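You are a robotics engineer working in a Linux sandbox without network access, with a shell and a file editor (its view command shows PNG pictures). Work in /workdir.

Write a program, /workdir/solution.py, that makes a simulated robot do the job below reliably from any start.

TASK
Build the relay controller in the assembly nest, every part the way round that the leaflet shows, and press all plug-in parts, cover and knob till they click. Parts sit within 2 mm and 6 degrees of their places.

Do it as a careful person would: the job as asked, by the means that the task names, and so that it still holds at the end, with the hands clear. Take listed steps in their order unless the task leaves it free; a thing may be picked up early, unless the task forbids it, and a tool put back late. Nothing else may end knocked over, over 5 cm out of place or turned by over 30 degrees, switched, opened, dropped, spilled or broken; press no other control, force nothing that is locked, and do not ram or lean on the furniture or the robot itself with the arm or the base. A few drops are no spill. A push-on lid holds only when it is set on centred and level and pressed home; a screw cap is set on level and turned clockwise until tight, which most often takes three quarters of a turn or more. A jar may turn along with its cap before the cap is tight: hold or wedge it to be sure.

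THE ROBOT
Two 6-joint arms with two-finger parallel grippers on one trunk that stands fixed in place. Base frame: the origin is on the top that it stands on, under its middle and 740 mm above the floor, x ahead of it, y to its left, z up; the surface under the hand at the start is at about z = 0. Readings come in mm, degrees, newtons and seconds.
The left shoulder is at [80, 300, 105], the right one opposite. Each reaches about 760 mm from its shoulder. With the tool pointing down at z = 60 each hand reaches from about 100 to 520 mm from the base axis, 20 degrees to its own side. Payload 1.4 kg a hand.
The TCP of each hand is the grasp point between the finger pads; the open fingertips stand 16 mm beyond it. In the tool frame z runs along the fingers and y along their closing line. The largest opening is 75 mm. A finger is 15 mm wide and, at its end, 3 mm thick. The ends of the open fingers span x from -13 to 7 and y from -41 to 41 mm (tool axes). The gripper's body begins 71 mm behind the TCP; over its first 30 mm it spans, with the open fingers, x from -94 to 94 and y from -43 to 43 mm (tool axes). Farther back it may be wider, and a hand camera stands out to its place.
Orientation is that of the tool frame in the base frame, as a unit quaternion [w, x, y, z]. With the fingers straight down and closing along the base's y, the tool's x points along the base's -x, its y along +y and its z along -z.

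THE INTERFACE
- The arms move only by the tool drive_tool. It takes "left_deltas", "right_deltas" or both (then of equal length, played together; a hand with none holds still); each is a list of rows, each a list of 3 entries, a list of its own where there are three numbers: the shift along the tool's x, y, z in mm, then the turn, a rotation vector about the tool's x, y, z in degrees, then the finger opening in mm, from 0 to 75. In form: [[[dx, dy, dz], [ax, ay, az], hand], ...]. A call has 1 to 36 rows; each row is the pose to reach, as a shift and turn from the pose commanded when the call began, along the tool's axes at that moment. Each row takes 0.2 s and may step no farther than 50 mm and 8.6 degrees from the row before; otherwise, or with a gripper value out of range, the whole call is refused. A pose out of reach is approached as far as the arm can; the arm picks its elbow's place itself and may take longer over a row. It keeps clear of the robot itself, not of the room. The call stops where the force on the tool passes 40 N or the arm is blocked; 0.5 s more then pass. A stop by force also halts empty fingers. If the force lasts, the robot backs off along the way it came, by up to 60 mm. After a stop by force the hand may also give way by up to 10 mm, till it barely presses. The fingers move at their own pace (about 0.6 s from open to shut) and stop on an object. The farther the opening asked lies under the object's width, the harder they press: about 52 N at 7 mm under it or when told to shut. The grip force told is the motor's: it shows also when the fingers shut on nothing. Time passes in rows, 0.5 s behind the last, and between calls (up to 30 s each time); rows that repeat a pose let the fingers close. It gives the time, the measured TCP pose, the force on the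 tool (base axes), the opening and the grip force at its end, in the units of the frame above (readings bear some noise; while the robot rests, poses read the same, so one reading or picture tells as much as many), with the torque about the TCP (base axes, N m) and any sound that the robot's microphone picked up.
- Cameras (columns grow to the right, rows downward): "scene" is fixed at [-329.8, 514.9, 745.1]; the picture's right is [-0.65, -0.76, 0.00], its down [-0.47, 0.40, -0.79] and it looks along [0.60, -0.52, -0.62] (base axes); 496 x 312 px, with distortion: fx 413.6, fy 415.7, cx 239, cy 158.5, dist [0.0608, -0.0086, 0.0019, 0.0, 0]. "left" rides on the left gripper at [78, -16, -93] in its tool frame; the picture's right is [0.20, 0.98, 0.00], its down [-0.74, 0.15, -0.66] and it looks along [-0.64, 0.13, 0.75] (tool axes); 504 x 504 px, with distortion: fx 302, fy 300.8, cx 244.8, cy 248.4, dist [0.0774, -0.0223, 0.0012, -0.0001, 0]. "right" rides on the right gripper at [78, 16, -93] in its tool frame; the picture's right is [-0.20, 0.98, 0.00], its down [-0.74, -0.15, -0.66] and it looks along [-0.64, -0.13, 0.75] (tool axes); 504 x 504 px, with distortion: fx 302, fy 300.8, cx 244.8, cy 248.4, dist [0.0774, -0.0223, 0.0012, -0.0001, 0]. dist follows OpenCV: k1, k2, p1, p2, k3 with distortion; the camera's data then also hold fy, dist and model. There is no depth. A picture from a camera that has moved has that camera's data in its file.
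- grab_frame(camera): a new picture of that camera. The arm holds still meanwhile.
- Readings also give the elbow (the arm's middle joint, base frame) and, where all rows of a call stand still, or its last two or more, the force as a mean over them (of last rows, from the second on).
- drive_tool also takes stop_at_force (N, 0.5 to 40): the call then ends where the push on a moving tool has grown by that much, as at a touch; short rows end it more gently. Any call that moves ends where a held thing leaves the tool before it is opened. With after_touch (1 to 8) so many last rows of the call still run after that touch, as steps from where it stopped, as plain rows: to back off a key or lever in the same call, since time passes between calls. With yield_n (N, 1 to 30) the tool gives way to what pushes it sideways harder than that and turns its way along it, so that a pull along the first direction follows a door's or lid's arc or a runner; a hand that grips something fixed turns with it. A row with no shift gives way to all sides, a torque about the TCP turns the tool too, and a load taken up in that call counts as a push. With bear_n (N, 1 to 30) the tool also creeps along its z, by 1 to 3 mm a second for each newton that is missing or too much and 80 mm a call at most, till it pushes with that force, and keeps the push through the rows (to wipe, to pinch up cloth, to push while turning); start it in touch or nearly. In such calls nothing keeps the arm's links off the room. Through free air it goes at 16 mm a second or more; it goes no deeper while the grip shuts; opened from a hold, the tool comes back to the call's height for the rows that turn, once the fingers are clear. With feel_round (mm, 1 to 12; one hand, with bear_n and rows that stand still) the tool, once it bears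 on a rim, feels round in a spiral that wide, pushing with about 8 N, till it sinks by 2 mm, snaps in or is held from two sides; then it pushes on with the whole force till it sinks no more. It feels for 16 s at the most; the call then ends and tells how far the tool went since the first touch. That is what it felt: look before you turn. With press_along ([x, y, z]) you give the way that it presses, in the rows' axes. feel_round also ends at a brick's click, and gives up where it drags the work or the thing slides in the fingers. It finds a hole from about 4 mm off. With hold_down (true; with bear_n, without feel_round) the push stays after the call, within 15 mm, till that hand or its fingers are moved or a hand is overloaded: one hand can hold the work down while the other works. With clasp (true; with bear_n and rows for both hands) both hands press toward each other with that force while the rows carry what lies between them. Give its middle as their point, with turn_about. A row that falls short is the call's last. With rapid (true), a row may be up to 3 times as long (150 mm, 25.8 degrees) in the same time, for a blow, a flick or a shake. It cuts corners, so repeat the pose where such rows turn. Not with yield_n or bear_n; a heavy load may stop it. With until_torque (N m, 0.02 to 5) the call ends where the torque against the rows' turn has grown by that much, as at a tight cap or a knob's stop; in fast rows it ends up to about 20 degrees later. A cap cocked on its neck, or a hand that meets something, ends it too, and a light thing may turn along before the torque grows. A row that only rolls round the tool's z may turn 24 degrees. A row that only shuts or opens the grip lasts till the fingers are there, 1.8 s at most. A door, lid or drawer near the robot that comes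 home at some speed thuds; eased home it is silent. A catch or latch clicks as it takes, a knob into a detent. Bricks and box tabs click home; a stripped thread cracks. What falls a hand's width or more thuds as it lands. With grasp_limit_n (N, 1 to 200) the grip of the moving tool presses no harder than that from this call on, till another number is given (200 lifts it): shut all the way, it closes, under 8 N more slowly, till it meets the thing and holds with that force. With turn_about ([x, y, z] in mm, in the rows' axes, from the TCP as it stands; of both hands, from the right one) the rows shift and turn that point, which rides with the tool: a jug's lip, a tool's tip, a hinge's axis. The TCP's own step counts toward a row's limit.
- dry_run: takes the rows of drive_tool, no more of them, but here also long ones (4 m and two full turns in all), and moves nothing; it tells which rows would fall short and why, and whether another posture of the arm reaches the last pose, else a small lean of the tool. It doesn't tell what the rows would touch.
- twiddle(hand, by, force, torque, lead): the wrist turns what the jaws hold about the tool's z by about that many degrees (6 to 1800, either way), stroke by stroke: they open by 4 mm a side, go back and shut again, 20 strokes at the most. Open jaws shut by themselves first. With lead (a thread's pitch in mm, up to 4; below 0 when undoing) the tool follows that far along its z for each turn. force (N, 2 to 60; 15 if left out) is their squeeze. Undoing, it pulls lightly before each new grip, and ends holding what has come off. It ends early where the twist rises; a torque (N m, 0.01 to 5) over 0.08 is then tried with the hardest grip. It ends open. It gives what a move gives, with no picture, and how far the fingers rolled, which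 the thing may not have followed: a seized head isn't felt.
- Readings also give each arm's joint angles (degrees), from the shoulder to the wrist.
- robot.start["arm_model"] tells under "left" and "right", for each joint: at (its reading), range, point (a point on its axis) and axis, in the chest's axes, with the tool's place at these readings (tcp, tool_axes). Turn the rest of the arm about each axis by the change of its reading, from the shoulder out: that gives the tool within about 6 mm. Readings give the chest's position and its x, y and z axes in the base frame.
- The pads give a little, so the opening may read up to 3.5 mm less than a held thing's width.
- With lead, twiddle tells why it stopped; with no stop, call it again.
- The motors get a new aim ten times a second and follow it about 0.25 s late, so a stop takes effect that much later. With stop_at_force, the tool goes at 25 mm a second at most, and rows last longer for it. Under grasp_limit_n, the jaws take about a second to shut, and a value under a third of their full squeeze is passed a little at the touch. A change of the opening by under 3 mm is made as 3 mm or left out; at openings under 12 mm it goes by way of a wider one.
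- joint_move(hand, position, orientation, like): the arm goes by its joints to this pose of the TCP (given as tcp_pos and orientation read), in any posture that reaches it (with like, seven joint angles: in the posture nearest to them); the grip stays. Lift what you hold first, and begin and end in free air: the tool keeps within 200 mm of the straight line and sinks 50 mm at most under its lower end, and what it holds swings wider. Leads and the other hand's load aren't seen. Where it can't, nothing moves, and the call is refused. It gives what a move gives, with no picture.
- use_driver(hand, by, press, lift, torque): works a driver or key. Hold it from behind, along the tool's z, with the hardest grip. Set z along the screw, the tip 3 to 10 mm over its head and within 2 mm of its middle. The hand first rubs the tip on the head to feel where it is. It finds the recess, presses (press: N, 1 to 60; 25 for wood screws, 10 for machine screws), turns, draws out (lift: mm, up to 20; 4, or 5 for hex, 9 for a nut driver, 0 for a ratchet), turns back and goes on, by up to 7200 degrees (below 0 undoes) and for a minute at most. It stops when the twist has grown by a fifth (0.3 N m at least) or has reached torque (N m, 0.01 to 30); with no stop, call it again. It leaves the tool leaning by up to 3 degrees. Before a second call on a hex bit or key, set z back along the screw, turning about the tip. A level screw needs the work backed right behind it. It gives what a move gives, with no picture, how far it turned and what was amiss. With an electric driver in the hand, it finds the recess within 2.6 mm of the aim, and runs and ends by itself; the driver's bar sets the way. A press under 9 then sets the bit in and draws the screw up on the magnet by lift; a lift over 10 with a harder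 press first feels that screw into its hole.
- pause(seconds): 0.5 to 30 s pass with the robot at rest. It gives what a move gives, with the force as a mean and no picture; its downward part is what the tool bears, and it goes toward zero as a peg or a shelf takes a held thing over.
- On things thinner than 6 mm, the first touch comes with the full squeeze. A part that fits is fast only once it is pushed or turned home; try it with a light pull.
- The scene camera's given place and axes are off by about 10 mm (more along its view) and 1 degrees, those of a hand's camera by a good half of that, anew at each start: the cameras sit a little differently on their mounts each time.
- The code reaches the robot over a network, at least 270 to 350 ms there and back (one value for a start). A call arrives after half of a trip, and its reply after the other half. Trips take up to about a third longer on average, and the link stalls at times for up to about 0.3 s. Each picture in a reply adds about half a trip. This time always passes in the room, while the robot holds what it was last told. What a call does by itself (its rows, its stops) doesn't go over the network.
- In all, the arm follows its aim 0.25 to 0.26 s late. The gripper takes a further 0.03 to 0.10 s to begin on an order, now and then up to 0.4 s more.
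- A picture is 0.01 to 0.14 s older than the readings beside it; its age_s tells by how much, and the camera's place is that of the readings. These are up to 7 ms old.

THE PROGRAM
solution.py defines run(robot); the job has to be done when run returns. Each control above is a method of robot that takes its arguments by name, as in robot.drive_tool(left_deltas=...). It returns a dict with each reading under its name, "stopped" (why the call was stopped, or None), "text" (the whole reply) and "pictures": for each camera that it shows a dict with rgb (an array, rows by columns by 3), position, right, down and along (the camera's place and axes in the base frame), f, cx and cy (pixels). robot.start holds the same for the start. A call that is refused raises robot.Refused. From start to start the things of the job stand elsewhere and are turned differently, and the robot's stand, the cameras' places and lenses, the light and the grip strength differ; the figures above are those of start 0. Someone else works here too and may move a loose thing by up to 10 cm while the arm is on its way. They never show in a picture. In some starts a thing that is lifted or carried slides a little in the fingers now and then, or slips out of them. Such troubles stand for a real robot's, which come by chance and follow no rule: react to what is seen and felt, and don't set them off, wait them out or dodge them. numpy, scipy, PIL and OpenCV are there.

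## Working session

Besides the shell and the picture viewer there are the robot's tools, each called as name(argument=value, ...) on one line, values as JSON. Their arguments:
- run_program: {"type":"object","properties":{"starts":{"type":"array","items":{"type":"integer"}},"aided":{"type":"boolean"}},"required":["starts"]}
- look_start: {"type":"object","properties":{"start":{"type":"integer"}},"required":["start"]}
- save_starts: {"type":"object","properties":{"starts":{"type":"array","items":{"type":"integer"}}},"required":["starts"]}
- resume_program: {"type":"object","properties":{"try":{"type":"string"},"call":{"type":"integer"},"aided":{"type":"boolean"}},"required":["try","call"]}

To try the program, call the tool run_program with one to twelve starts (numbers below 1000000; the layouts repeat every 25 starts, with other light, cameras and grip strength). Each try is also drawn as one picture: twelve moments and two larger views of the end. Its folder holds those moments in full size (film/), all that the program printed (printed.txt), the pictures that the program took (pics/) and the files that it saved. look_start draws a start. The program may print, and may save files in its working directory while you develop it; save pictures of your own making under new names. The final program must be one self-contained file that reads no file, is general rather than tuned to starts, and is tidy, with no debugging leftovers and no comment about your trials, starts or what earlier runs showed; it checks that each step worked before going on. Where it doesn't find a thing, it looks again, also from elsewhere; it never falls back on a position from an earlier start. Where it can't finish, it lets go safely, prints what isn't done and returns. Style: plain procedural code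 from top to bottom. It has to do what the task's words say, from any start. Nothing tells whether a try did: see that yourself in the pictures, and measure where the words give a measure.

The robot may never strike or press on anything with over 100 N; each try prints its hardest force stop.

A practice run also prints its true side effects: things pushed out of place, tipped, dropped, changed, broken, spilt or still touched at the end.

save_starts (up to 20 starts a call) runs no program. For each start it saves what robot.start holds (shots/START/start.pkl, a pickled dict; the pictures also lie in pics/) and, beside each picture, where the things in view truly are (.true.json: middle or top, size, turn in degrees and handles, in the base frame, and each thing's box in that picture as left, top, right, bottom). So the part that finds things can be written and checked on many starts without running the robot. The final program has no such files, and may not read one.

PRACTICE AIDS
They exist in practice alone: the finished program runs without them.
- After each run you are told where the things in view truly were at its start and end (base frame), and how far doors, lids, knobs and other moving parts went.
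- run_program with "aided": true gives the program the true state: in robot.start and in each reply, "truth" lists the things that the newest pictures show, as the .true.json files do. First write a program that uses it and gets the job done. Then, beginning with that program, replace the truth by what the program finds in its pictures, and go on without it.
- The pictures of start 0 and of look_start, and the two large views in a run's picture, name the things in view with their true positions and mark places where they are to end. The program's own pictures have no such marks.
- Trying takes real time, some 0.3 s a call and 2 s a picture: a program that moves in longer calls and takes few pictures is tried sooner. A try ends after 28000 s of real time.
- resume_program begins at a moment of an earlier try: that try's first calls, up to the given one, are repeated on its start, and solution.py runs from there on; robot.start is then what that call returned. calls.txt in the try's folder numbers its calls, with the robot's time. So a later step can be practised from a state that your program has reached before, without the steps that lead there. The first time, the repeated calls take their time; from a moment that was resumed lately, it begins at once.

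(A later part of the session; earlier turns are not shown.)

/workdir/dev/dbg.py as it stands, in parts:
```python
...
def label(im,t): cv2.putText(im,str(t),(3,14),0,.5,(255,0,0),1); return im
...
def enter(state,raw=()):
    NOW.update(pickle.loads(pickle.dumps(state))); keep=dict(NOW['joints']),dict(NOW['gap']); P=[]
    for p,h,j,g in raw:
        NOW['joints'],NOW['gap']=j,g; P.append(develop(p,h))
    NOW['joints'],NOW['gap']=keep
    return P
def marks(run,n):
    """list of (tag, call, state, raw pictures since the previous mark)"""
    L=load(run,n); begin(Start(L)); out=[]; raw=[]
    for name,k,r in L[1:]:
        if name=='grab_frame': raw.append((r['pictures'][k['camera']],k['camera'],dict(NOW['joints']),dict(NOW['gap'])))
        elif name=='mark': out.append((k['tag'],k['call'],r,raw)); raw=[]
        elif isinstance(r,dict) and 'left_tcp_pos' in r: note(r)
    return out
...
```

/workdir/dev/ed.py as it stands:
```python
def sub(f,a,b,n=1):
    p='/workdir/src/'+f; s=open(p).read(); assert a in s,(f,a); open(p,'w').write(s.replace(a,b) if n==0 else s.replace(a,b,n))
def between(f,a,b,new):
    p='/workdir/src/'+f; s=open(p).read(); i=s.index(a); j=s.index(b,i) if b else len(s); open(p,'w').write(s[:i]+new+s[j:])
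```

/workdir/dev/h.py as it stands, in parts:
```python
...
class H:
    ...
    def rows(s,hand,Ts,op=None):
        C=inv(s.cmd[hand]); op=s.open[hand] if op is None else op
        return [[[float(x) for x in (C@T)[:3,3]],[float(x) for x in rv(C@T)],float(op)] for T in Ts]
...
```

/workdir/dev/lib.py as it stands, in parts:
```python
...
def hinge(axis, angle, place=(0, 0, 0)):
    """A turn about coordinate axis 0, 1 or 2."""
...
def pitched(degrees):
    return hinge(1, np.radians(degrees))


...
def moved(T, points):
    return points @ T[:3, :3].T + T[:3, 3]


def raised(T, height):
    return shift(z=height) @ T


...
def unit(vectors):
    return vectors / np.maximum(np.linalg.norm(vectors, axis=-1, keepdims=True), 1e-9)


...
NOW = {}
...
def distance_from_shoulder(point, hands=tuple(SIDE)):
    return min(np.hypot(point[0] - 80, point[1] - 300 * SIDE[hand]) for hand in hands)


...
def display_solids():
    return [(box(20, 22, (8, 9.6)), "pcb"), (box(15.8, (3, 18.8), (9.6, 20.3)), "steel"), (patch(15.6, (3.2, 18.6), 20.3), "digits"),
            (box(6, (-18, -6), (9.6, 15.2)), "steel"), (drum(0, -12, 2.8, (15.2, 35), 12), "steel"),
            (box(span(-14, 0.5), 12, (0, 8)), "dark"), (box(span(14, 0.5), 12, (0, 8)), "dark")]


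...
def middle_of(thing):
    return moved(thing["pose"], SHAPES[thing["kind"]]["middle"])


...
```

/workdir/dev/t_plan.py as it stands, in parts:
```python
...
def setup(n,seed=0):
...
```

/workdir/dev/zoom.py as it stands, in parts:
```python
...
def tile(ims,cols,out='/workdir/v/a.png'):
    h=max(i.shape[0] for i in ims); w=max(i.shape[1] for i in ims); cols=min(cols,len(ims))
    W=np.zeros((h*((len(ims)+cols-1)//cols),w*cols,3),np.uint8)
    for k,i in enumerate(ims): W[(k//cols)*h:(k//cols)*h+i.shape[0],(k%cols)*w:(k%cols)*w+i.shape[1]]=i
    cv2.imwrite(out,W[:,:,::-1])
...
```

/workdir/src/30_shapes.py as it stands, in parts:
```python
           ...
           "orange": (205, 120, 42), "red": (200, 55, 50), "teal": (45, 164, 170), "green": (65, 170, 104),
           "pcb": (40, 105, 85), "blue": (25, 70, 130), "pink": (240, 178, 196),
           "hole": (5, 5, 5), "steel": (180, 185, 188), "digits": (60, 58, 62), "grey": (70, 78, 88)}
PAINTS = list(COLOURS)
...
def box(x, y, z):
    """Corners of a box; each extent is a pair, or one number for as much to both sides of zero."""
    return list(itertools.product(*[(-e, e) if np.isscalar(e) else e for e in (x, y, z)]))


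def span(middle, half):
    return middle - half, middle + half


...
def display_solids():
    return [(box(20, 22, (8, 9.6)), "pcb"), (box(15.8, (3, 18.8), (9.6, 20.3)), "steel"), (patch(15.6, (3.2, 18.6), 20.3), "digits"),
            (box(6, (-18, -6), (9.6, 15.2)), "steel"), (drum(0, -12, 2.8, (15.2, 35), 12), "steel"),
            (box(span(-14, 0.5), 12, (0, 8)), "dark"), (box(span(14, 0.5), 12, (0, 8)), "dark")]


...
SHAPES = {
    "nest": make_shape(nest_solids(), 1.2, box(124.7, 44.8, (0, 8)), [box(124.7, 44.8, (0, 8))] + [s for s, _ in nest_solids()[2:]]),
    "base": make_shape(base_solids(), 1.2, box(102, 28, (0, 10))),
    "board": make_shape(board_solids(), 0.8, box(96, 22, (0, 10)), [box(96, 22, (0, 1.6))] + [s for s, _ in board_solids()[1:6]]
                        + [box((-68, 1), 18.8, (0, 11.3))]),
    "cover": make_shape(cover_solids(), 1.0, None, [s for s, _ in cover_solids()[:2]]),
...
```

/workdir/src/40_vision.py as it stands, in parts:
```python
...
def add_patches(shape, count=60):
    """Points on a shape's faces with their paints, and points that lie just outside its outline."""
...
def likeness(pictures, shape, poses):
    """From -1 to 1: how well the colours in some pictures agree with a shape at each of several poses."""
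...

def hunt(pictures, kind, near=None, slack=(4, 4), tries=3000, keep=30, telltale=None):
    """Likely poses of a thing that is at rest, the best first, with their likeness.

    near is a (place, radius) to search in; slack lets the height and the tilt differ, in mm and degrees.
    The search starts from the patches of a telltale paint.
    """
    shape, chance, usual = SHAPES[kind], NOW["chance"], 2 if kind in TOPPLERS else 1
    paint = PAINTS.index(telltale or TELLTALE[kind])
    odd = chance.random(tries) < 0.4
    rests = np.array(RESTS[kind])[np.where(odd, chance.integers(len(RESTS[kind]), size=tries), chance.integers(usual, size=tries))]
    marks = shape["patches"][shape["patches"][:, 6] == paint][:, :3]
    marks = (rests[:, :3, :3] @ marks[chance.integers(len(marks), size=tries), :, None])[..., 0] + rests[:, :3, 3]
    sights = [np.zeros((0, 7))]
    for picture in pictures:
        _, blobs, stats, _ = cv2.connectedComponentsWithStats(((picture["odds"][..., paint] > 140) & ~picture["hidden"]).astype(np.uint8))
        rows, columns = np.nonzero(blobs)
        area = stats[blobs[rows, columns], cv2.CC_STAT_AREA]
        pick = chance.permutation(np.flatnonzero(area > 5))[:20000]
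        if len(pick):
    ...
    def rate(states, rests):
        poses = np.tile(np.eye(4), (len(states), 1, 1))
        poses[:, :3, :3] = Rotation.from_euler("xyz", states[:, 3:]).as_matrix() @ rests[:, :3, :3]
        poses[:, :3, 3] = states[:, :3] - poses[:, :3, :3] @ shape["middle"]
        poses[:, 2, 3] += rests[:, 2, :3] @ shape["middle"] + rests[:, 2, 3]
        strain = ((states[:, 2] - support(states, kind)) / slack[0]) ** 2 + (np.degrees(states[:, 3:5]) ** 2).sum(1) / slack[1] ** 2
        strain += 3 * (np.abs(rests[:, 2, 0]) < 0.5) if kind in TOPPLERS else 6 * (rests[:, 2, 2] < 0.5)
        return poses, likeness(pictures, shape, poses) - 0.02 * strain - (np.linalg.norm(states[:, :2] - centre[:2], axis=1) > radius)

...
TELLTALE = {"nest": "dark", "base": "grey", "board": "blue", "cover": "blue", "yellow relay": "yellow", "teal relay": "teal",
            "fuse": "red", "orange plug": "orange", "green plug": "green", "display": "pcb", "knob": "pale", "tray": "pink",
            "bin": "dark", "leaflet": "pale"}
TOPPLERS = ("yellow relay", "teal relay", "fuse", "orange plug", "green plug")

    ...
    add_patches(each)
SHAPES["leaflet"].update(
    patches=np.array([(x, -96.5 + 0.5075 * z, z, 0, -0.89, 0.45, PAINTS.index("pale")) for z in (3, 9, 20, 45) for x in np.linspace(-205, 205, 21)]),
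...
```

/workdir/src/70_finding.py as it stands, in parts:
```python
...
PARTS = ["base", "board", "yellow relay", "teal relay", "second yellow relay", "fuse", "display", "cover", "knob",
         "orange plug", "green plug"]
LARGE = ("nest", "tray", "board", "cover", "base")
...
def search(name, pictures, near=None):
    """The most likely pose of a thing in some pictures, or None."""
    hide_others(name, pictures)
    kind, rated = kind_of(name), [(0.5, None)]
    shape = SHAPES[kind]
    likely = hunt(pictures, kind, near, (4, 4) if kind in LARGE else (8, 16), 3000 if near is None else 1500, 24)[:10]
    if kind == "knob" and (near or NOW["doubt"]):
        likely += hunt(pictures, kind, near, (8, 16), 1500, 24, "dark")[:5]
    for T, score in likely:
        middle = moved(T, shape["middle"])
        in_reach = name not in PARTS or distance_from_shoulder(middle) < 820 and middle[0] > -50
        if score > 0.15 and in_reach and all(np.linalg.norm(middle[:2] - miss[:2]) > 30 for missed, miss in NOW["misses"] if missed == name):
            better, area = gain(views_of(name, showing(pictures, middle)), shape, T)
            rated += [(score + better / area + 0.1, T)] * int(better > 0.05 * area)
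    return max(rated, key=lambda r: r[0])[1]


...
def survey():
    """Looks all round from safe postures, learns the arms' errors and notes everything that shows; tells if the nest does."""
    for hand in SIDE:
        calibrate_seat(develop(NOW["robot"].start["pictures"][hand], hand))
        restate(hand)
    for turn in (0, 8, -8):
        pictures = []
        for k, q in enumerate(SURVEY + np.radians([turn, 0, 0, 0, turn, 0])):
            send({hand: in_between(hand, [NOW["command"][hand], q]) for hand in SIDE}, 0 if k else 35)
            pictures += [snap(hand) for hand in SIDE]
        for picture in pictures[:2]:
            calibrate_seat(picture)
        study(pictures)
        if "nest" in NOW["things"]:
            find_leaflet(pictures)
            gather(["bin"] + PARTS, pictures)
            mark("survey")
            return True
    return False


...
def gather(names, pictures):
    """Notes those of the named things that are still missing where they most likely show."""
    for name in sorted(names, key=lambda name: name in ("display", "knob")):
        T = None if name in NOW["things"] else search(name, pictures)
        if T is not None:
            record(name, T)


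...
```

```bash
cd /workdir/dev; python - <<'E'
from t_plan import *
for n in range(25):
    setup(n); N=NOW['things']['nest']['pose']
    print(n,[int(distance_from_shoulder(moved(N,np.array(p,float)))) for p in ((503,334,30),(-820,333,30))],end='; ')
E
sed -n 1,83p ../src/35_bulk.py
```

```text
0 [617, 712]; 1 [558, 853]; 2 [217, 1129]; 3 [217, 1129]; 4 [217, 1129]; 5 [554, 931]; 6 [617, 712]; 7 [217, 1129]; 8 [217, 1129]; 9 [914, 324]; 10 [217, 1129]; 11 [617, 712]; 12 [554, 931]; 13 [617, 712]; 14 [217, 1129]; 15 [580, 779]; 16 [217, 1129]; 17 [217, 1129]; 18 [236, 1110]; 19 [558, 853]; 20 [580, 779]; 21 [217, 1129]; 22 [617, 712]; 23 [518, 590]; 24 [217, 1129]; # ---------------------------------------------------------------- keeping clear
# What moves is a list of (bulk, pose). What it must keep clear of is a table of planes, 12 for each convex solid.

LINKS = [(frame, make_bulk([cloud], 45, 8)) for frame, cloud in [
    (0, box(40, 40, (-90, 35))), (1, box(33, 40, (-33, 297))), (2, box(33, 38, 33) + box((-90, -30), 33, (30, 70))),
    (2, box((-90, -30), 36, (30, 275))), (3, box((-98, 35), 33, (20, 105))), (4, box(32, 32, (-30, 60)))]]
FIXTURES = make_bulk([box((14, 86), span(300 * side, 100), (0, 22)) for side in (-1, 1)]
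                     + [drum(0, 0, 54, (0, 75), 10), drum(0, 0, 34, (0, 900), 8)], 200, 3)
PILLARS = {hand: make_bulk([drum(60, 300 * side, 60, (0, 420), 10)], 200) for hand, side in SIDE.items()}
FLOOR = make_bulk([box(2000, 2000, (-100, 0))], 4000)
WALL = make_bulk([box(2000, (100, 200), 2000)], 4000)
MARK = make_bulk([box((-125, -111), 10, (7, 9))])
RAIL = make_bulk([box((-94, 7), 43, (-84, -64)), box((-80, 2), 43, (-102, -84))], 18, 3)
MOTOR = make_bulk([drum(-44, 0, 31, (-170, -100), 10)], 25, 4)
LENS = make_bulk([box(12, 12, (-28, 2))], 10, 3)
STALK = make_bulk([box((-16, 78), 6, (-122, -104))], 15, 3)


def finger_bulks(side):
    sections = [[(x, side * y, z) for x in (back, 6.7) for y in (inner, outer)] for z, back, inner, outer in FINGER + [(-74, -94, 4.5, 25)]]
    clouds = [a + b for a, b in zip(sections, sections[1:])]
    return make_bulk(clouds[:3], 4), make_bulk([clouds[3], clouds[4], clouds[5] + clouds[6]], 12, 1)


FINGERS = [(bulk, side) for side in (-1, 1) for bulk in finger_bulks(side)]


def link_bulks(frames):
    return [(bulk, frames[frame]) for frame, bulk in LINKS]


def gripper_bulks(hand, T, gap):
    """The four pieces of the fingers, then the rest of a gripper whose tool is at T."""
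    return ([(bulk, T @ shift(y=side * gap / 2)) for bulk, side in FINGERS]
            + [(RAIL, T), (MOTOR, T), (LENS, T @ camera_seat(hand)), (STALK, T @ shift(y=-10 * SIDE[hand]))])


def held_bulks(hand, T):
    thing = NOW["held"].get(hand)
    return [(SHAPES[thing["kind"]]["bulk"], T @ thing["grip"])] if thing else []


def arm_bulks(hand, q, gap=None):
    frames = true_chain(hand, q)
    return gripper_bulks(hand, frames[-1], NOW["gap"][hand] if gap is None else gap) + held_bulks(hand, frames[-1]) + link_bulks(frames)


def table_of(placed):
    return np.vstack([bulk["planes"] @ inverse(T) for bulk, T in placed])


def surroundings(skip=(), floor=0):
    """The table of the mat, the robot's fixed parts, the wall behind the leaflet and all things at rest but those to skip.

    The leaflet is only card: the more often a step has failed, the nearer to it the hands may come.
    """
    tables = [table_of([(FLOOR, shift(z=floor)), (FIXTURES, np.eye(4))])]
    for thing in NOW["things"].values():
        if not any(thing is other for other in [*skip, *NOW["held"].values()]):
            tables.append(table_of([(SHAPES[thing["kind"]]["bulk"], thing["pose"])]))
            if thing["kind"] == "leaflet":
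                tables[-1:] = tables[-1] + (0, 0, 0, NOW["doubt"] / 5), table_of([(WALL, thing["pose"])])
    return np.vstack(tables)


def leeways(movers, table, most=30.0):
    """For each solid of a table, about how near the movers come to it, up to most."""
    gaps = np.full(len(table), float(most))
    for bulk, T in movers:
        near = np.flatnonzero((table @ (T @ bulk["middle"])).max(1) < bulk["radius"] + most)
        if len(near):
            gaps[near] = np.minimum(gaps[near], (table[near] @ T @ bulk["skin"]).max(1).min(1) - bulk["padding"])
    return gaps


def leeway(movers, table, most=30.0):
    return leeways(movers, table, most).min()


def arm_leeways(hand, q, table, most=30.0, gap=None):
    """leeways() of a whole arm, with those of its hand from its own shoulder and upper arm at the end."""
    movers = arm_bulks(hand, q, gap)
    return np.append(leeways(movers[:-6] + movers[-4:], table, most), leeways(movers[:-6], table_of(movers[-6:-4]), most))
```

```bash
cd /workdir; sed -n 110,299p src/40_vision.py
```

```text
    samples["offsets"] = offsets[best + 1] + 0.5 * np.clip(0.5 * (a - c) / np.minimum(a - 2 * b + c, -1e-6), -0.5, 0.5)
    strength = peaks[row, best]
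    samples["strength"] = strength / (strength.max(1, keepdims=True) + 1e-6) * strength / (strength + 8)


def match_edges(samples, expected, width):
    """For each sample, the offset of the edge that it most likely belongs to, and how sure that is."""
    weights = samples["strength"] * np.exp(-0.5 * ((samples["offsets"] - expected[:, None]) / width) ** 2)
    total = weights.sum(1)
    return (weights * samples["offsets"]).sum(1) / (total + 1e-12), total / (total + 0.1)


def edge_term(view, shape, frame, local, width, play, signs=(1,)):
    """What a view, a (picture, camera pose, scene of other things), tells of a shape at frame @ local; None if it doesn't show.

    play is how far the shape may seem off in this view alone: mm in any direction, mm along the line of sight, and degrees.
    signs tell how each of the unknown twists of frame moves the shape in this view.
    """
    picture, camera, others = view
    back = inverse(camera)
    carrier = back @ frame
    samples = edge_samples(picture, shape, carrier @ local, [(s, back @ P) for s, P in others])
    if samples is None:
        return None
    find_edges(picture, samples, int(2.5 * width + 1))
    points = moved(local, samples["points"])
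    seen = moved(carrier, points)
    pull = np.column_stack([samples["across"], -(samples["across"] * seen[:, :2]).sum(1) / seen[:, 2]])
    pull = pull * picture["f"] / seen[:, 2:] @ carrier[:3, :3]
    sight = np.append(unit(inverse(carrier)[:3, 3]), (0, 0, 0)) * play[1]
    return dict(picture=picture, seen=carrier, local=local, samples=samples, slopes=np.hstack([pull, np.cross(points, pull)]),
                play=np.diag(variances([play[0]] * 3 + [play[2]] * 3)) + np.outer(sight, sight), mixing=np.kron(signs, np.eye(6)),
                step=np.zeros(6), before=np.zeros(6))


def best_step(terms, stiffness, state, width):
    """The step of the unknown twists, which now stand at state, that draws all terms' shapes best onto their edges."""
    for narrow in np.linspace(width, 0.55 * width, 5):
        matrix, vector = stiffness, -stiffness @ state
        for term in terms:
            slopes = term["slopes"]
            target, weight = match_edges(term["samples"], slopes @ term["step"], narrow)
            weight = weight * np.where(term["samples"]["coloured"], 1, 0.5) / (4 * max(narrow, 0.6) ** 2)
            term["matrix"], term["vector"] = slopes.T @ (slopes * weight[:, None]), slopes.T @ (weight * target)
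            soften = np.linalg.inv(np.eye(6) + term["matrix"] @ term["play"])
            term["firm"], term["pull"] = soften @ term["matrix"], soften @ (term["vector"] + term["matrix"] @ term["before"])
            matrix, vector = matrix + term["mixing"].T @ term["firm"] @ term["mixing"], vector + term["mixing"].T @ term["pull"]
        step = np.linalg.solve(matrix, vector)
        for term in terms:
            term["offset"] = term["play"] @ (term["pull"] - term["firm"] @ term["mixing"] @ step)
            term["step"] = term["mixing"] @ step + term["offset"] - term["before"]
    return step


def sighting_of(term):
    """What is kept of a term: its equations, and how many of the sought edge points were found."""
    found = match_edges(term["samples"], term["slopes"] @ term["step"], 0.6)[1][term["samples"]["coloured"]]
    return dict({key: term[key] for key in ("view", "seen", "local", "matrix", "vector")}, found=found.sum(), sought=len(found) + 3,
                hand=term["picture"]["hand"], joints=term["picture"]["joints"])


def share_found(sightings):
    return sum(s["found"] for s in sightings) / max(1, sum(s["sought"] for s in sightings))


def least_share(sightings):
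    """The share of the edges that were found in the worst of those views that show enough of them."""
    return min([s["found"] / s["sought"] for s in sightings if s["sought"] > 18], default=share_found(sightings))


def fit(views, shape, T, spread, widths=(4, 2, 1.2, 0.8), frame=None, play=(1, 0, 0.3)):
    """Draws a shape onto the edges in some views. spread tells how far T may be off, in mm and degrees along the axes of frame.

    Gives the pose, the share of the edges that were found, and a sighting for each view that shows the shape.
    """
    frame = pose(None, moved(T, shape["middle"])) if frame is None else frame
    local, state, offsets = inverse(frame) @ T, np.zeros(6), np.zeros((len(views), 6))
    for width in widths:
        terms = [edge_term(view, shape, frame @ twist(state) @ twist(offset), local, width, play if len(views) > 1 else (0, 0, 0))
                 for view, offset in zip(views, offsets)]
        terms = [dict(term, view=k, before=offsets[k].copy()) for k, term in enumerate(terms) if term]
        if not terms:
            return T, 0.0, []
        state = untwist(twist(state) @ twist(best_step(terms, np.diag(1 / variances(spread)), state, width)))
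        for term in terms:
            offsets[term["view"]] = term["offset"]
    sightings = [sighting_of(term) for term in terms]
    return frame @ twist(state) @ local, share_found(sightings), sightings


# Ranges of hue (degrees), saturation and brightness of each paint, once the colours are balanced on the mat.
TINTS = {"mat": (152, 190, 0.115, 0.4, 65, 235), "pale": (-99, 399, -1, 0.13, 95, 999), "dark": (-99, 399, -1, 2, -99, 92),
         "yellow": (39, 62, 0.3, 2, 70, 999), "orange": (11, 38, 0.35, 2, 50, 999), "red": (-14, 10, 0.4, 2, 50, 999),
         "teal": (175, 192, 0.41, 2, 55, 999), "green": (115, 155, 0.37, 2, 40, 999), "pcb": (154, 174, 0.38, 2, 40, 220),
         "blue": (196, 226, 0.36, 2, 52, 999), "pink": (-45, -6, 0.1, 0.4, 110, 999), "grey": (190, 270, -1, 0.4, -99, 160)}


def tint_table():
    """For 64 levels of red, green and blue: the odds, from 0 to 255, of each paint."""
    levels = np.arange(64, dtype=np.float32) * 5 + 2.5
    hue, saturation, value = cv2.cvtColor(np.array(np.meshgrid(levels, levels, levels, indexing="ij")).reshape(3, 1, -1).T.copy(),
                                          cv2.COLOR_RGB2HSV)[:, 0].T
    odds = np.ones((len(hue), len(PAINTS)))
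    for paint, ranges in TINTS.items():
        for k, (level, soft) in enumerate([((hue + 60) % 360 - 60, 6), (saturation, 0.07), (value, 40)]):
            odds[:, PAINTS.index(paint)] *= np.clip(np.minimum(level - ranges[2 * k], ranges[2 * k + 1] - level) / soft + 0.5, 0, 1)
    odds[:, PAINTS.index("dark")] *= 1 - 0.7 * odds[:, 3:9].max(1)
    odds[:, PAINTS.index("grey")] = odds[:, [PAINTS.index("grey"), PAINTS.index("dark")]].max(1)
    odds[:, PAINTS.index("hole")] = odds[:, PAINTS.index("dark")]
    odds[:, PAINTS.index("steel")] = odds[:, PAINTS.index("digits")] = np.maximum(1 - odds[:, 3:11].max(1) - 0.7 * odds[:, 0], 0)
    return (odds * 255).astype(np.uint8)


TINT_TABLE = tint_table()


def outline_mask(picture, placed, grow=0):
    """The pixels covered by some (bulk, pose in the world)."""
    mask = np.zeros(picture["rgb"].shape[:2], np.uint8)
    back = inverse(camera_pose(picture))
    for bulk, T in placed:
        x, y, z = (back @ T @ bulk["middle"])[:3]
        for cloud in bulk["clouds"] if max(abs(x), abs(y)) - z < 1.5 * bulk["radius"] else []:
            points = moved(back @ T, cloud)
            if points[:, 2].min() < 40:
                points = np.vstack([(points[::3, None] + (points - points[::3, None]) * part).reshape(-1, 3) for part in (0.25, 0.5, 0.75, 1)])
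            points = points[(points[:, 2] > 15) & (np.abs(points[:, :2]).max(1) < 3 * points[:, 2])]
            if len(points):
                cv2.fillConvexPoly(mask, cv2.convexHull(project(picture, points).round().astype(np.int32)), 1)
    return cv2.dilate(mask, np.ones((2 * grow + 1, 2 * grow + 1), np.uint8)) > 0


def cover_robot(picture):
    """Marks where the robot shows in a picture: all of it as hidden, and as covered but for its fingers and what lies behind a held thing."""
    back = inverse(camera_pose(picture))
    depth = min([(back @ tool_pose(hand))[2, 3] for hand in NOW["held"]], default=np.inf)
    seen, covering = [], [(FIXTURES, np.eye(4))]
    for hand, (q, gap) in picture["hands"].items():
        frames = true_chain(hand, q)
        gripper = gripper_bulks(hand, frames[-1], gap)
        body = gripper[4:5] + link_bulks(frames)[:4] if hand == picture["hand"] else gripper[4:] + link_bulks(frames)
        seen += gripper[:4] + body
        covering += [(bulk, T) for bulk, T in body if (back @ T @ bulk["middle"])[2] < depth]
    picture["covered"] = outline_mask(picture, covering, 2)
    picture["robot"] = picture["hidden"] = picture["covered"] | outline_mask(picture, seen, 3)


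def develop(picture, hand):
    """Adds the joint angles at a picture, its colours balanced on the mat, and the odds of each paint."""
    flange = pose(nearest_rotation(np.column_stack([picture[key] for key in ("right", "down", "along")])), picture["position"])
    colour = picture["rgb"].astype(np.float32)
    red, green, blue = colour[::4, ::4].reshape(-1, 3).T
    mat = (red > 0.62 * green) & (red < 0.86 * green) & (blue > 0.87 * green) & (blue < 1.06 * green) & (green > 80)
    if mat.mean() > 0.04:
        NOW["balance"][hand] = PALETTE[0] / np.median([red[mat], green[mat], blue[mat]], 1)
    colour *= NOW["balance"][hand].astype(np.float32)
    levels = np.minimum(cv2.GaussianBlur(colour, (3, 3), 0.6) // 5, 63).astype(int)
    joints = dict(NOW["joints"], **{hand: unchain(hand, flange @ inverse(MOUNT[hand]), slack=1)})
    picture = dict(picture, hand=hand, joints=joints[hand], hands={h: (joints[h], NOW["gap"][h]) for h in SIDE},
                   colour=colour, odds=TINT_TABLE[levels @ (4096, 64, 1)])
    picture["ground"] = picture["odds"][..., 0]
    cover_robot(picture)
    return picture


def snap(hand):
    return develop(NOW["robot"].grab_frame(camera=hand)["pictures"][hand], hand)


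def add_patches(shape, count=60):
    """Points on a shape's faces with their paints, and points that lie just outside its outline."""
    chance = np.random.default_rng(0)
    found = []
    for direction in unit(np.array(box(1, 1.1, 1.2) + [(0.1, 0, 1), (1, 0.1, 0), (-1, 0.1, 0)])):
        eye = pose(Rotation.align_vectors([-direction], [(0, 0, 1)])[0].as_matrix(), shape["middle"] + 20 * shape["radius"] * direction)
        aims = moved(inverse(eye), chance.uniform(shape["corners"][0], shape["corners"][-1], (300, 3)))
        depth, paint, normal, owner = cast([(shape, inverse(eye))], aims / aims[:, 2:])
        rows = np.column_stack([moved(eye, aims / aims[:, 2:] * depth[:, None]), normal @ eye[:3, :3].T, paint])
        found.append(rows[(owner == 0) & (rows[:, 5] > -0.5)])
    found = np.vstack(found)
    found = found[(found[:, 6] != PAINTS.index("steel")) | (shape is SHAPES["display"])]
    weight = np.bincount(found[:, 6].astype(int))[found[:, 6].astype(int)] ** -0.5
    shape["patches"] = found[chance.choice(len(found), count, replace=False, p=weight / weight.sum())]
    gap, halo = 1.5 + 0.04 * shape["radius"], []
    for axis, a, b in itertools.product(range(3), (-1, 1), (-1, 1)):
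        first, second = np.eye(3)[(axis + 1) % 3] * a, np.eye(3)[(axis + 2) % 3] * b
        number = int(1.5 + 7 * shape["half"][axis] / shape["radius"])
        for along in (np.arange(number) + 0.5) / number * 2 - 1:
            halo.append([*(shape["middle"] + (first + second) * (shape["half"] + gap) + np.eye(3)[axis] * along * shape["half"]), *first, *second])
    shape["halo"] = np.array(halo)
```

```bash
cd /workdir/dev; python - <<'E'
from dbg import *
pts=np.vstack([p for p,_ in display_solids()]); H=ConvexHull(pts)
pl,face=np.unique(np.round(H.equations,2)+0.0,axis=0,return_inverse=True)
for com in [(0,2,12.5)]:
  for k,p in enumerate(pl):
    P=pts[np.unique(H.simplices[face.ravel()==k])]; n=unit(p[:3]); B=Rotation.align_vectors([(0,0,1)],[n])[0].as_matrix()[:2]
    try: h=ConvexHull(P@B.T)
    except Exception: continue
    m=-(h.equations@np.append(B@com,1)).max()
    if m>-2 and h.volume>20: print(n,'area %d margin %.1f height %.1f'%(h.volume,m,-(p@np.append(com,1))))
for n,k in [(511,0),(513,0),(513,2),(520,0),(520,2),(522,1)]:
    M=marks(27,n); i=[m[0] for m in M].index('dropped display'); p=enter(M[i][2],M[i+1][3][k:k+1])[0]
    hsv=cv2.cvtColor(cv2.GaussianBlur(p['colour'],(3,3),.6),cv2.COLOR_RGB2HSV); m=(hsv[...,0]>60)&(hsv[...,0]<125)&(hsv[...,1]>.2)&~p['robot']
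    m=cv2.erode(m.astype(np.uint8),np.ones((5,5)))>0
    print(n,m.sum(),np.percentile(hsv[m],[3,50,97],0).T.tolist() and np.percentile(hsv[m],[3,50,97],0).T.round(2).tolist(),np.median(p['colour'][m],0))
ims=[]
M=marks(27,513); i=[m[0] for m in M].index('dropped cover'); P=enter(M[i][2],M[i+1][3][:12]); m=middle_of(NOW['things']['cover'])
ims=[label(cv2.resize(p['rgb'],(330,330)),k) for k,p in enumerate(P)]
tile(ims,4)
E
```

```text
[-0.93  0.    0.37] area 343 margin 0.9 height 17.5
[-0.82  0.   -0.57] area 330 margin 2.0 height 19.1
[-0.8  -0.12  0.59] area 329 margin 0.5 height 17.1
[-0.75  0.    0.66] area 155 margin 2.0 height 17.0
[ 0.   -0.96  0.27] area 528 margin 9.3 height 22.3
[ 0.  0. -1.] area 696 margin 10.0 height 12.5
[0.   0.46 0.89] area 499 margin 9.1 height 14.7
[ 0.    0.62 -0.78] area 441 margin -0.1 height 16.0
[0.   0.96 0.29] area 399 margin 2.6 height 18.3
[0.75 0.   0.66] area 155 margin 2.0 height 17.0
[ 0.8  -0.12  0.59] area 329 margin 0.5 height 17.1
[ 0.82  0.   -0.57] area 330 margin 2.0 height 19.1
[0.93 0.   0.37] area 343 margin 0.9 height 17.5
511 5409 [[66.43, 78.73, 80.9], [0.35, 0.39, 0.86], [29.7, 154.81, 205.8]] [135.   154.67  94.06]
513 6779 [[66.83, 77.75, 80.48], [0.39, 0.43, 0.91], [21.44, 136.06, 151.87]] [118.54 136.12  77.22]
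513 8609 [[65.86, 76.46, 82.79], [0.41, 0.44, 0.92], [15.46, 145.27, 165.02]] [127.77 145.2   81.22]
520 5373 [[72.74, 82.05, 86.64], [0.34, 0.37, 0.68], [27.5, 166.36, 187.95]] [144.64 166.15 105.52]
520 8226 [[74.01, 87.08, 89.9], [0.27, 0.31, 0.76], [21.54, 168.74, 200.49]] [145.47 168.35 117.11]
522 1498 [[68.32, 80.71, 83.49], [0.48, 0.59, 0.9], [30.0, 86.97, 120.87]] [68.52 87.49 35.25]
```

View /workdir/v/a.png

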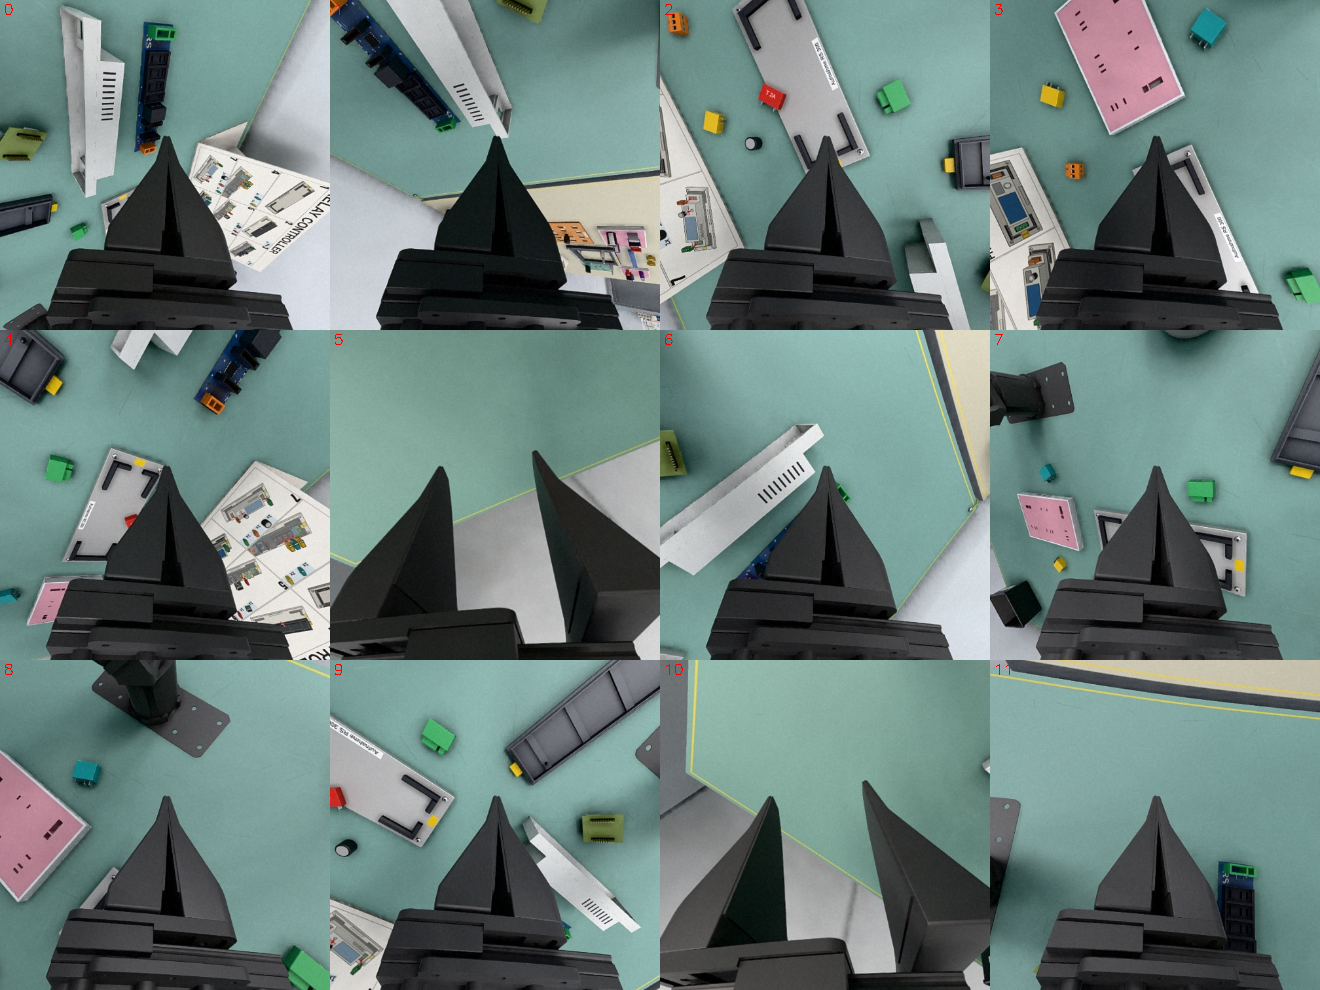

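```bash
cd /workdir/dev; cat ed.py; python - <<'E'
from ed import *
sub('30_shapes.py','''           "pcb": (40, 105, 85), "blue": (25, 70, 130), "pink": (240, 178, 196),''','''           "pcb": (40, 105, 85), "olive": (135, 155, 92), "blue": (25, 70, 130), "pink": (240, 178, 196),''')
sub('30_shapes.py','''(box(span(14, 0.5), 12, (0, 8)), "dark")]''','''(box(span(14, 0.5), 12, (0, 8)), "dark"),
            (box(20, 22, (7.98, 7.98)) + [(0, 0, 9)], "olive")]''')
sub('40_vision.py','''         "blue": (196, 226, 0.36, 2, 52, 999), "pink": (-45, -6, 0.1, 0.4, 110, 999), "grey": (190, 270, -1, 0.4, -99, 160)}''',
'''         "olive": (66, 102, 0.22, 2, 55, 999), "blue": (196, 226, 0.36, 2, 52, 999), "pink": (-45, -6, 0.1, 0.4, 110, 999),
         "grey": (190, 270, -1, 0.4, -99, 160)}''')
sub('40_vision.py','odds[:, 3:9].max(1)','odds[:, 3:10].max(1)')
sub('40_vision.py','odds[:, 3:11].max(1)','odds[:, 3:12].max(1)')
sub('40_vision.py','''def add_patches(shape, count=60):
    """Points on a shape's faces with their paints, and points that lie just outside its outline."""
    chance = np.random.default_rng(0)
''','''def add_patches(kind):
    """Points on a shape's faces with their paints, and points that lie just outside its outline."""
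    shape, chance = SHAPES[kind], np.random.default_rng(0)
''')
sub('40_vision.py','''(owner == 0) & (rows[:, 5] > -0.5)]''','''(owner == 0) & ((rows[:, 5] > -0.5) | (kind in UPSET_TELLTALES))]''')
sub('40_vision.py','''(shape is SHAPES["display"])]''','''(kind == "display")]''')
sub('40_vision.py','''chance.choice(len(found), count, replace=False''','''chance.choice(len(found), 80 if kind in UPSET_TELLTALES else 60, replace=False''')
between('40_vision.py','def hunt(','    marks = shape["patches"]','''def hunt(pictures, kind, near=None, slack=(4, 4), tries=3000, keep=30, upset=None):
    """Likely poses of a thing that is at rest, the best first, with their likeness.

    near is a (place, radius) to search in; slack lets the height and the tilt differ, in mm and degrees.
    The search starts from the patches of a telltale paint; with upset, from those of that paint on the thing fallen over.
    """
    shape, chance = SHAPES[kind], NOW["chance"]
    paint = PAINTS.index(upset or TELLTALE[kind])
    rests = RESTS[kind] + RESTS[kind][:2] * 4 if kind in TOPPLERS else RESTS[kind][1:] if upset else RESTS[kind][:1]
    rests = np.array(rests)[chance.integers(len(rests), size=tries)]
''')
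sub('40_vision.py','''if kind in TOPPLERS else 6 * (rests[:, 2, 2] < 0.5)''','''if kind in TOPPLERS else 6 * bool(upset)''')
between('40_vision.py','TOPPLERS = (','SHAPES["leaflet"].update(','''UPSET_TELLTALES = {"knob": ["dark"], "display": ["pcb", "olive"], "cover": ["pale"]}
TOPPLERS = ("yellow relay", "teal relay", "fuse", "orange plug", "green plug")

# The poses in which each kind of thing can rest on the mat, the usual ones first. The topplers can't stand on their pins.
FACES = [hinge(0, np.radians(angle)) for angle in (0, 90, 180, 270)] + [pitched(-90), pitched(90)]
TURNS = dict({kind: FACES[::-1] for kind in TOPPLERS}, knob=FACES[:3], cover=FACES[:4],
             display=[hinge(0, np.radians(angle)) for angle in (0, 106, -153, -107, -38)] + [pitched(angle) for angle in (55, -55, 120, -120)])
RESTS = {kind: [raised(T, -moved(T, shape["dots"][:, :3])[:, 2].min()) for T in TURNS.get(kind, FACES[:1])] for kind, shape in SHAPES.items()}
for each in SHAPES:
    add_patches(each)
''')
between('70_finding.py','    likely = hunt(','    for T, score in likely:','''    slack = (4, 4) if kind in LARGE else (8, 16)
    likely = hunt(pictures, kind, near, slack, 3000 if near is None else 1500, 24)[:10]
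    for paint in UPSET_TELLTALES.get(kind, []) if near or NOW["doubt"] else []:
        likely += hunt(pictures, kind, near, slack, 2000, 24, paint)[:4]
''')
sub('70_finding.py','gather(["bin"] + PARTS, pictures)','gather(["bin"] + PARTS + ["second bin"], pictures)')
E
cd ..; sed -n '/^def hunt/,/marks = (rests/p' src/40_vision.py; grep -n '"rest"\]' src/*.py; cat src/50_calibration.py | sed -n 20,84p
```

```text
def sub(f,a,b,n=1):
    p='/workdir/src/'+f; s=open(p).read(); assert a in s,(f,a); open(p,'w').write(s.replace(a,b) if n==0 else s.replace(a,b,n))
def between(f,a,b,new):
    p='/workdir/src/'+f; s=open(p).read(); i=s.index(a); j=s.index(b,i) if b else len(s); open(p,'w').write(s[:i]+new+s[j:])
def hunt(pictures, kind, near=None, slack=(4, 4), tries=3000, keep=30, upset=None):
    """Likely poses of a thing that is at rest, the best first, with their likeness.

    near is a (place, radius) to search in; slack lets the height and the tilt differ, in mm and degrees.
    The search starts from the patches of a telltale paint; with upset, from those of that paint on the thing fallen over.
    """
    shape, chance = SHAPES[kind], NOW["chance"]
    paint = PAINTS.index(upset or TELLTALE[kind])
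    rests = RESTS[kind] + RESTS[kind][:2] * 4 if kind in TOPPLERS else RESTS[kind][1:] if upset else RESTS[kind][:1]
    rests = np.array(rests)[chance.integers(len(rests), size=tries)]
    marks = shape["patches"][shape["patches"][:, 6] == paint][:, :3]
    marks = (rests[:, :3, :3] @ marks[chance.integers(len(marks), size=tries), :, None])[..., 0] + rests[:, :3, 3]
src/50_calibration.py:13:    rest, T, middle = thing["rest"], thing["pose"], SHAPES[thing["kind"]]["middle"]
src/70_finding.py:230:    rest, middle, seen = thing["rest"], SHAPES[thing["kind"]]["middle"], middle_of(thing)
    sightings = NOW["sightings"]
    things = list({id(s["thing"]): s["thing"] for s in sightings if s["thing"]}.values())
    column = {id(thing): 48 + 6 * k for k, thing in enumerate(things)}
    guess = np.tile(np.concatenate([np.zeros(12), SAG, np.zeros(6)]), 2)
    for left in range(rounds - 1, -1, -1):
        matrix, vector = np.zeros((48 + 6 * len(things),) * 2), np.zeros(48 + 6 * len(things))
        matrix[:48, :48] = first_guess_stiffness()
        vector[:48] = matrix[:48, :48] @ (guess - np.concatenate([NOW["learnt"][hand] for hand in SIDE]))
        for thing in things:
            at = column[id(thing)] + np.arange(6)
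            firmness = 1 / variances([300, 300, 0.3, 0.15, 0.15, 300] if thing["flat"] else [300, 300, 8, 20, 20, 300])
            matrix[at, at] += firmness
            vector[at] -= firmness * resting_error(thing)
        for sighting in sightings:
            hand, thing, seen = sighting["hand"], sighting["thing"], sighting["seen"]
            frames = true_chain(hand, sighting["joints"])
            camera = frames[-1] @ camera_seat(hand)
            anchor = (thing["pose"] if thing else frames[-1]) @ inverse(sighting["local"])
            error = untwist(inverse(camera @ seen) @ anchor)
            into, from_camera = adjoint(inverse(anchor)), adjoint(inverse(seen))
            slopes = np.zeros((6, 30))
            slopes[:, SEAT] = -from_camera
            noise = np.diag(variances([0.15] * 6))
            at = (0 if hand == "left" else 24) + np.arange(24)
            if thing:
                axes = joint_axes(hand, frames)
                slopes[:, STAND] = -into
                slopes[:, OFFSETS] = -into @ np.hstack([np.cross(frames[:6, :3, 3], axes), axes]).T
                slopes[:, GIVE] = slopes[:, OFFSETS] * gravity_torques(hand, sighting["joints"])
                slopes[:, 24:] = into @ adjoint(pose(None, moved(thing["pose"], SHAPES[thing["kind"]]["middle"])))
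                at = np.concatenate([at, column[id(thing)] + np.arange(6)])
                sight = np.concatenate([seen[:3, :3].T @ seen[:3, 3], np.zeros(3)]) * 0.5 / SHAPES[thing["kind"]]["radius"] ** 1.1
                noise += from_camera @ np.diag(variances([0.5, 0.5, 0.5, 0.1, 0.1, 0.1])) @ from_camera.T + np.outer(sight, sight)
            soften = np.linalg.inv(np.eye(6) + sighting["matrix"] @ noise)
            firm, pull = soften @ sighting["matrix"], soften @ (sighting["vector"] - sighting["matrix"] @ error)
            sighting["misfit"] = pull @ np.linalg.solve(firm + 1e-6 * np.eye(6), pull)
            weight = 1 / (1 + sighting["misfit"] / (25 * 3 ** left))
            slopes = slopes[:, :len(at)]
            matrix[np.ix_(at, at)] += weight * slopes.T @ firm @ slopes
            vector[at] += weight * slopes.T @ pull
        step = np.linalg.solve(matrix, vector)
        for k, hand in enumerate(SIDE):
            NOW["learnt"][hand] = NOW["learnt"][hand] + step[24 * k:24 * k + 24]
        for thing in things:
            middle = pose(None, moved(thing["pose"], SHAPES[thing["kind"]]["middle"]))
            riders = [t for t in NOW["things"].values() if t["built"] and thing["name"] == "nest"]
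            for each in [thing] + riders:
                each["pose"] = middle @ twist(step[column[id(thing)]:][:6]) @ inverse(middle) @ each["pose"]


def calibrate_seat(picture):
    """Learns where the camera sits from the outline of the open fingers; tells whether they were found."""
    seat = camera_seat(picture["hand"])
    view = [(dict(picture, covered=np.zeros_like(picture["covered"])), np.eye(4), [])]
    best = (None, 0, [])
    for attempt in range(16):
        start = shift(*NOW["chance"].normal(0, 5 * (attempt > 0), 3)) @ inverse(seat)
        result = fit(view, finger_shape(picture["hands"][picture["hand"]][1]), start, [10, 10, 10, 0.5, 0.5, 0.5], (12, 8, 5, 3, 1.5, 0.8), np.eye(4))
        best = max(best, result, key=lambda r: r[1])
        if best[1] > 0.78 and attempt > 1:
            break
    if best[1] > 0.6:
        NOW["sightings"].append(dict(best[2][0], thing=None))
        calibrate(5)
    return best[1]
```

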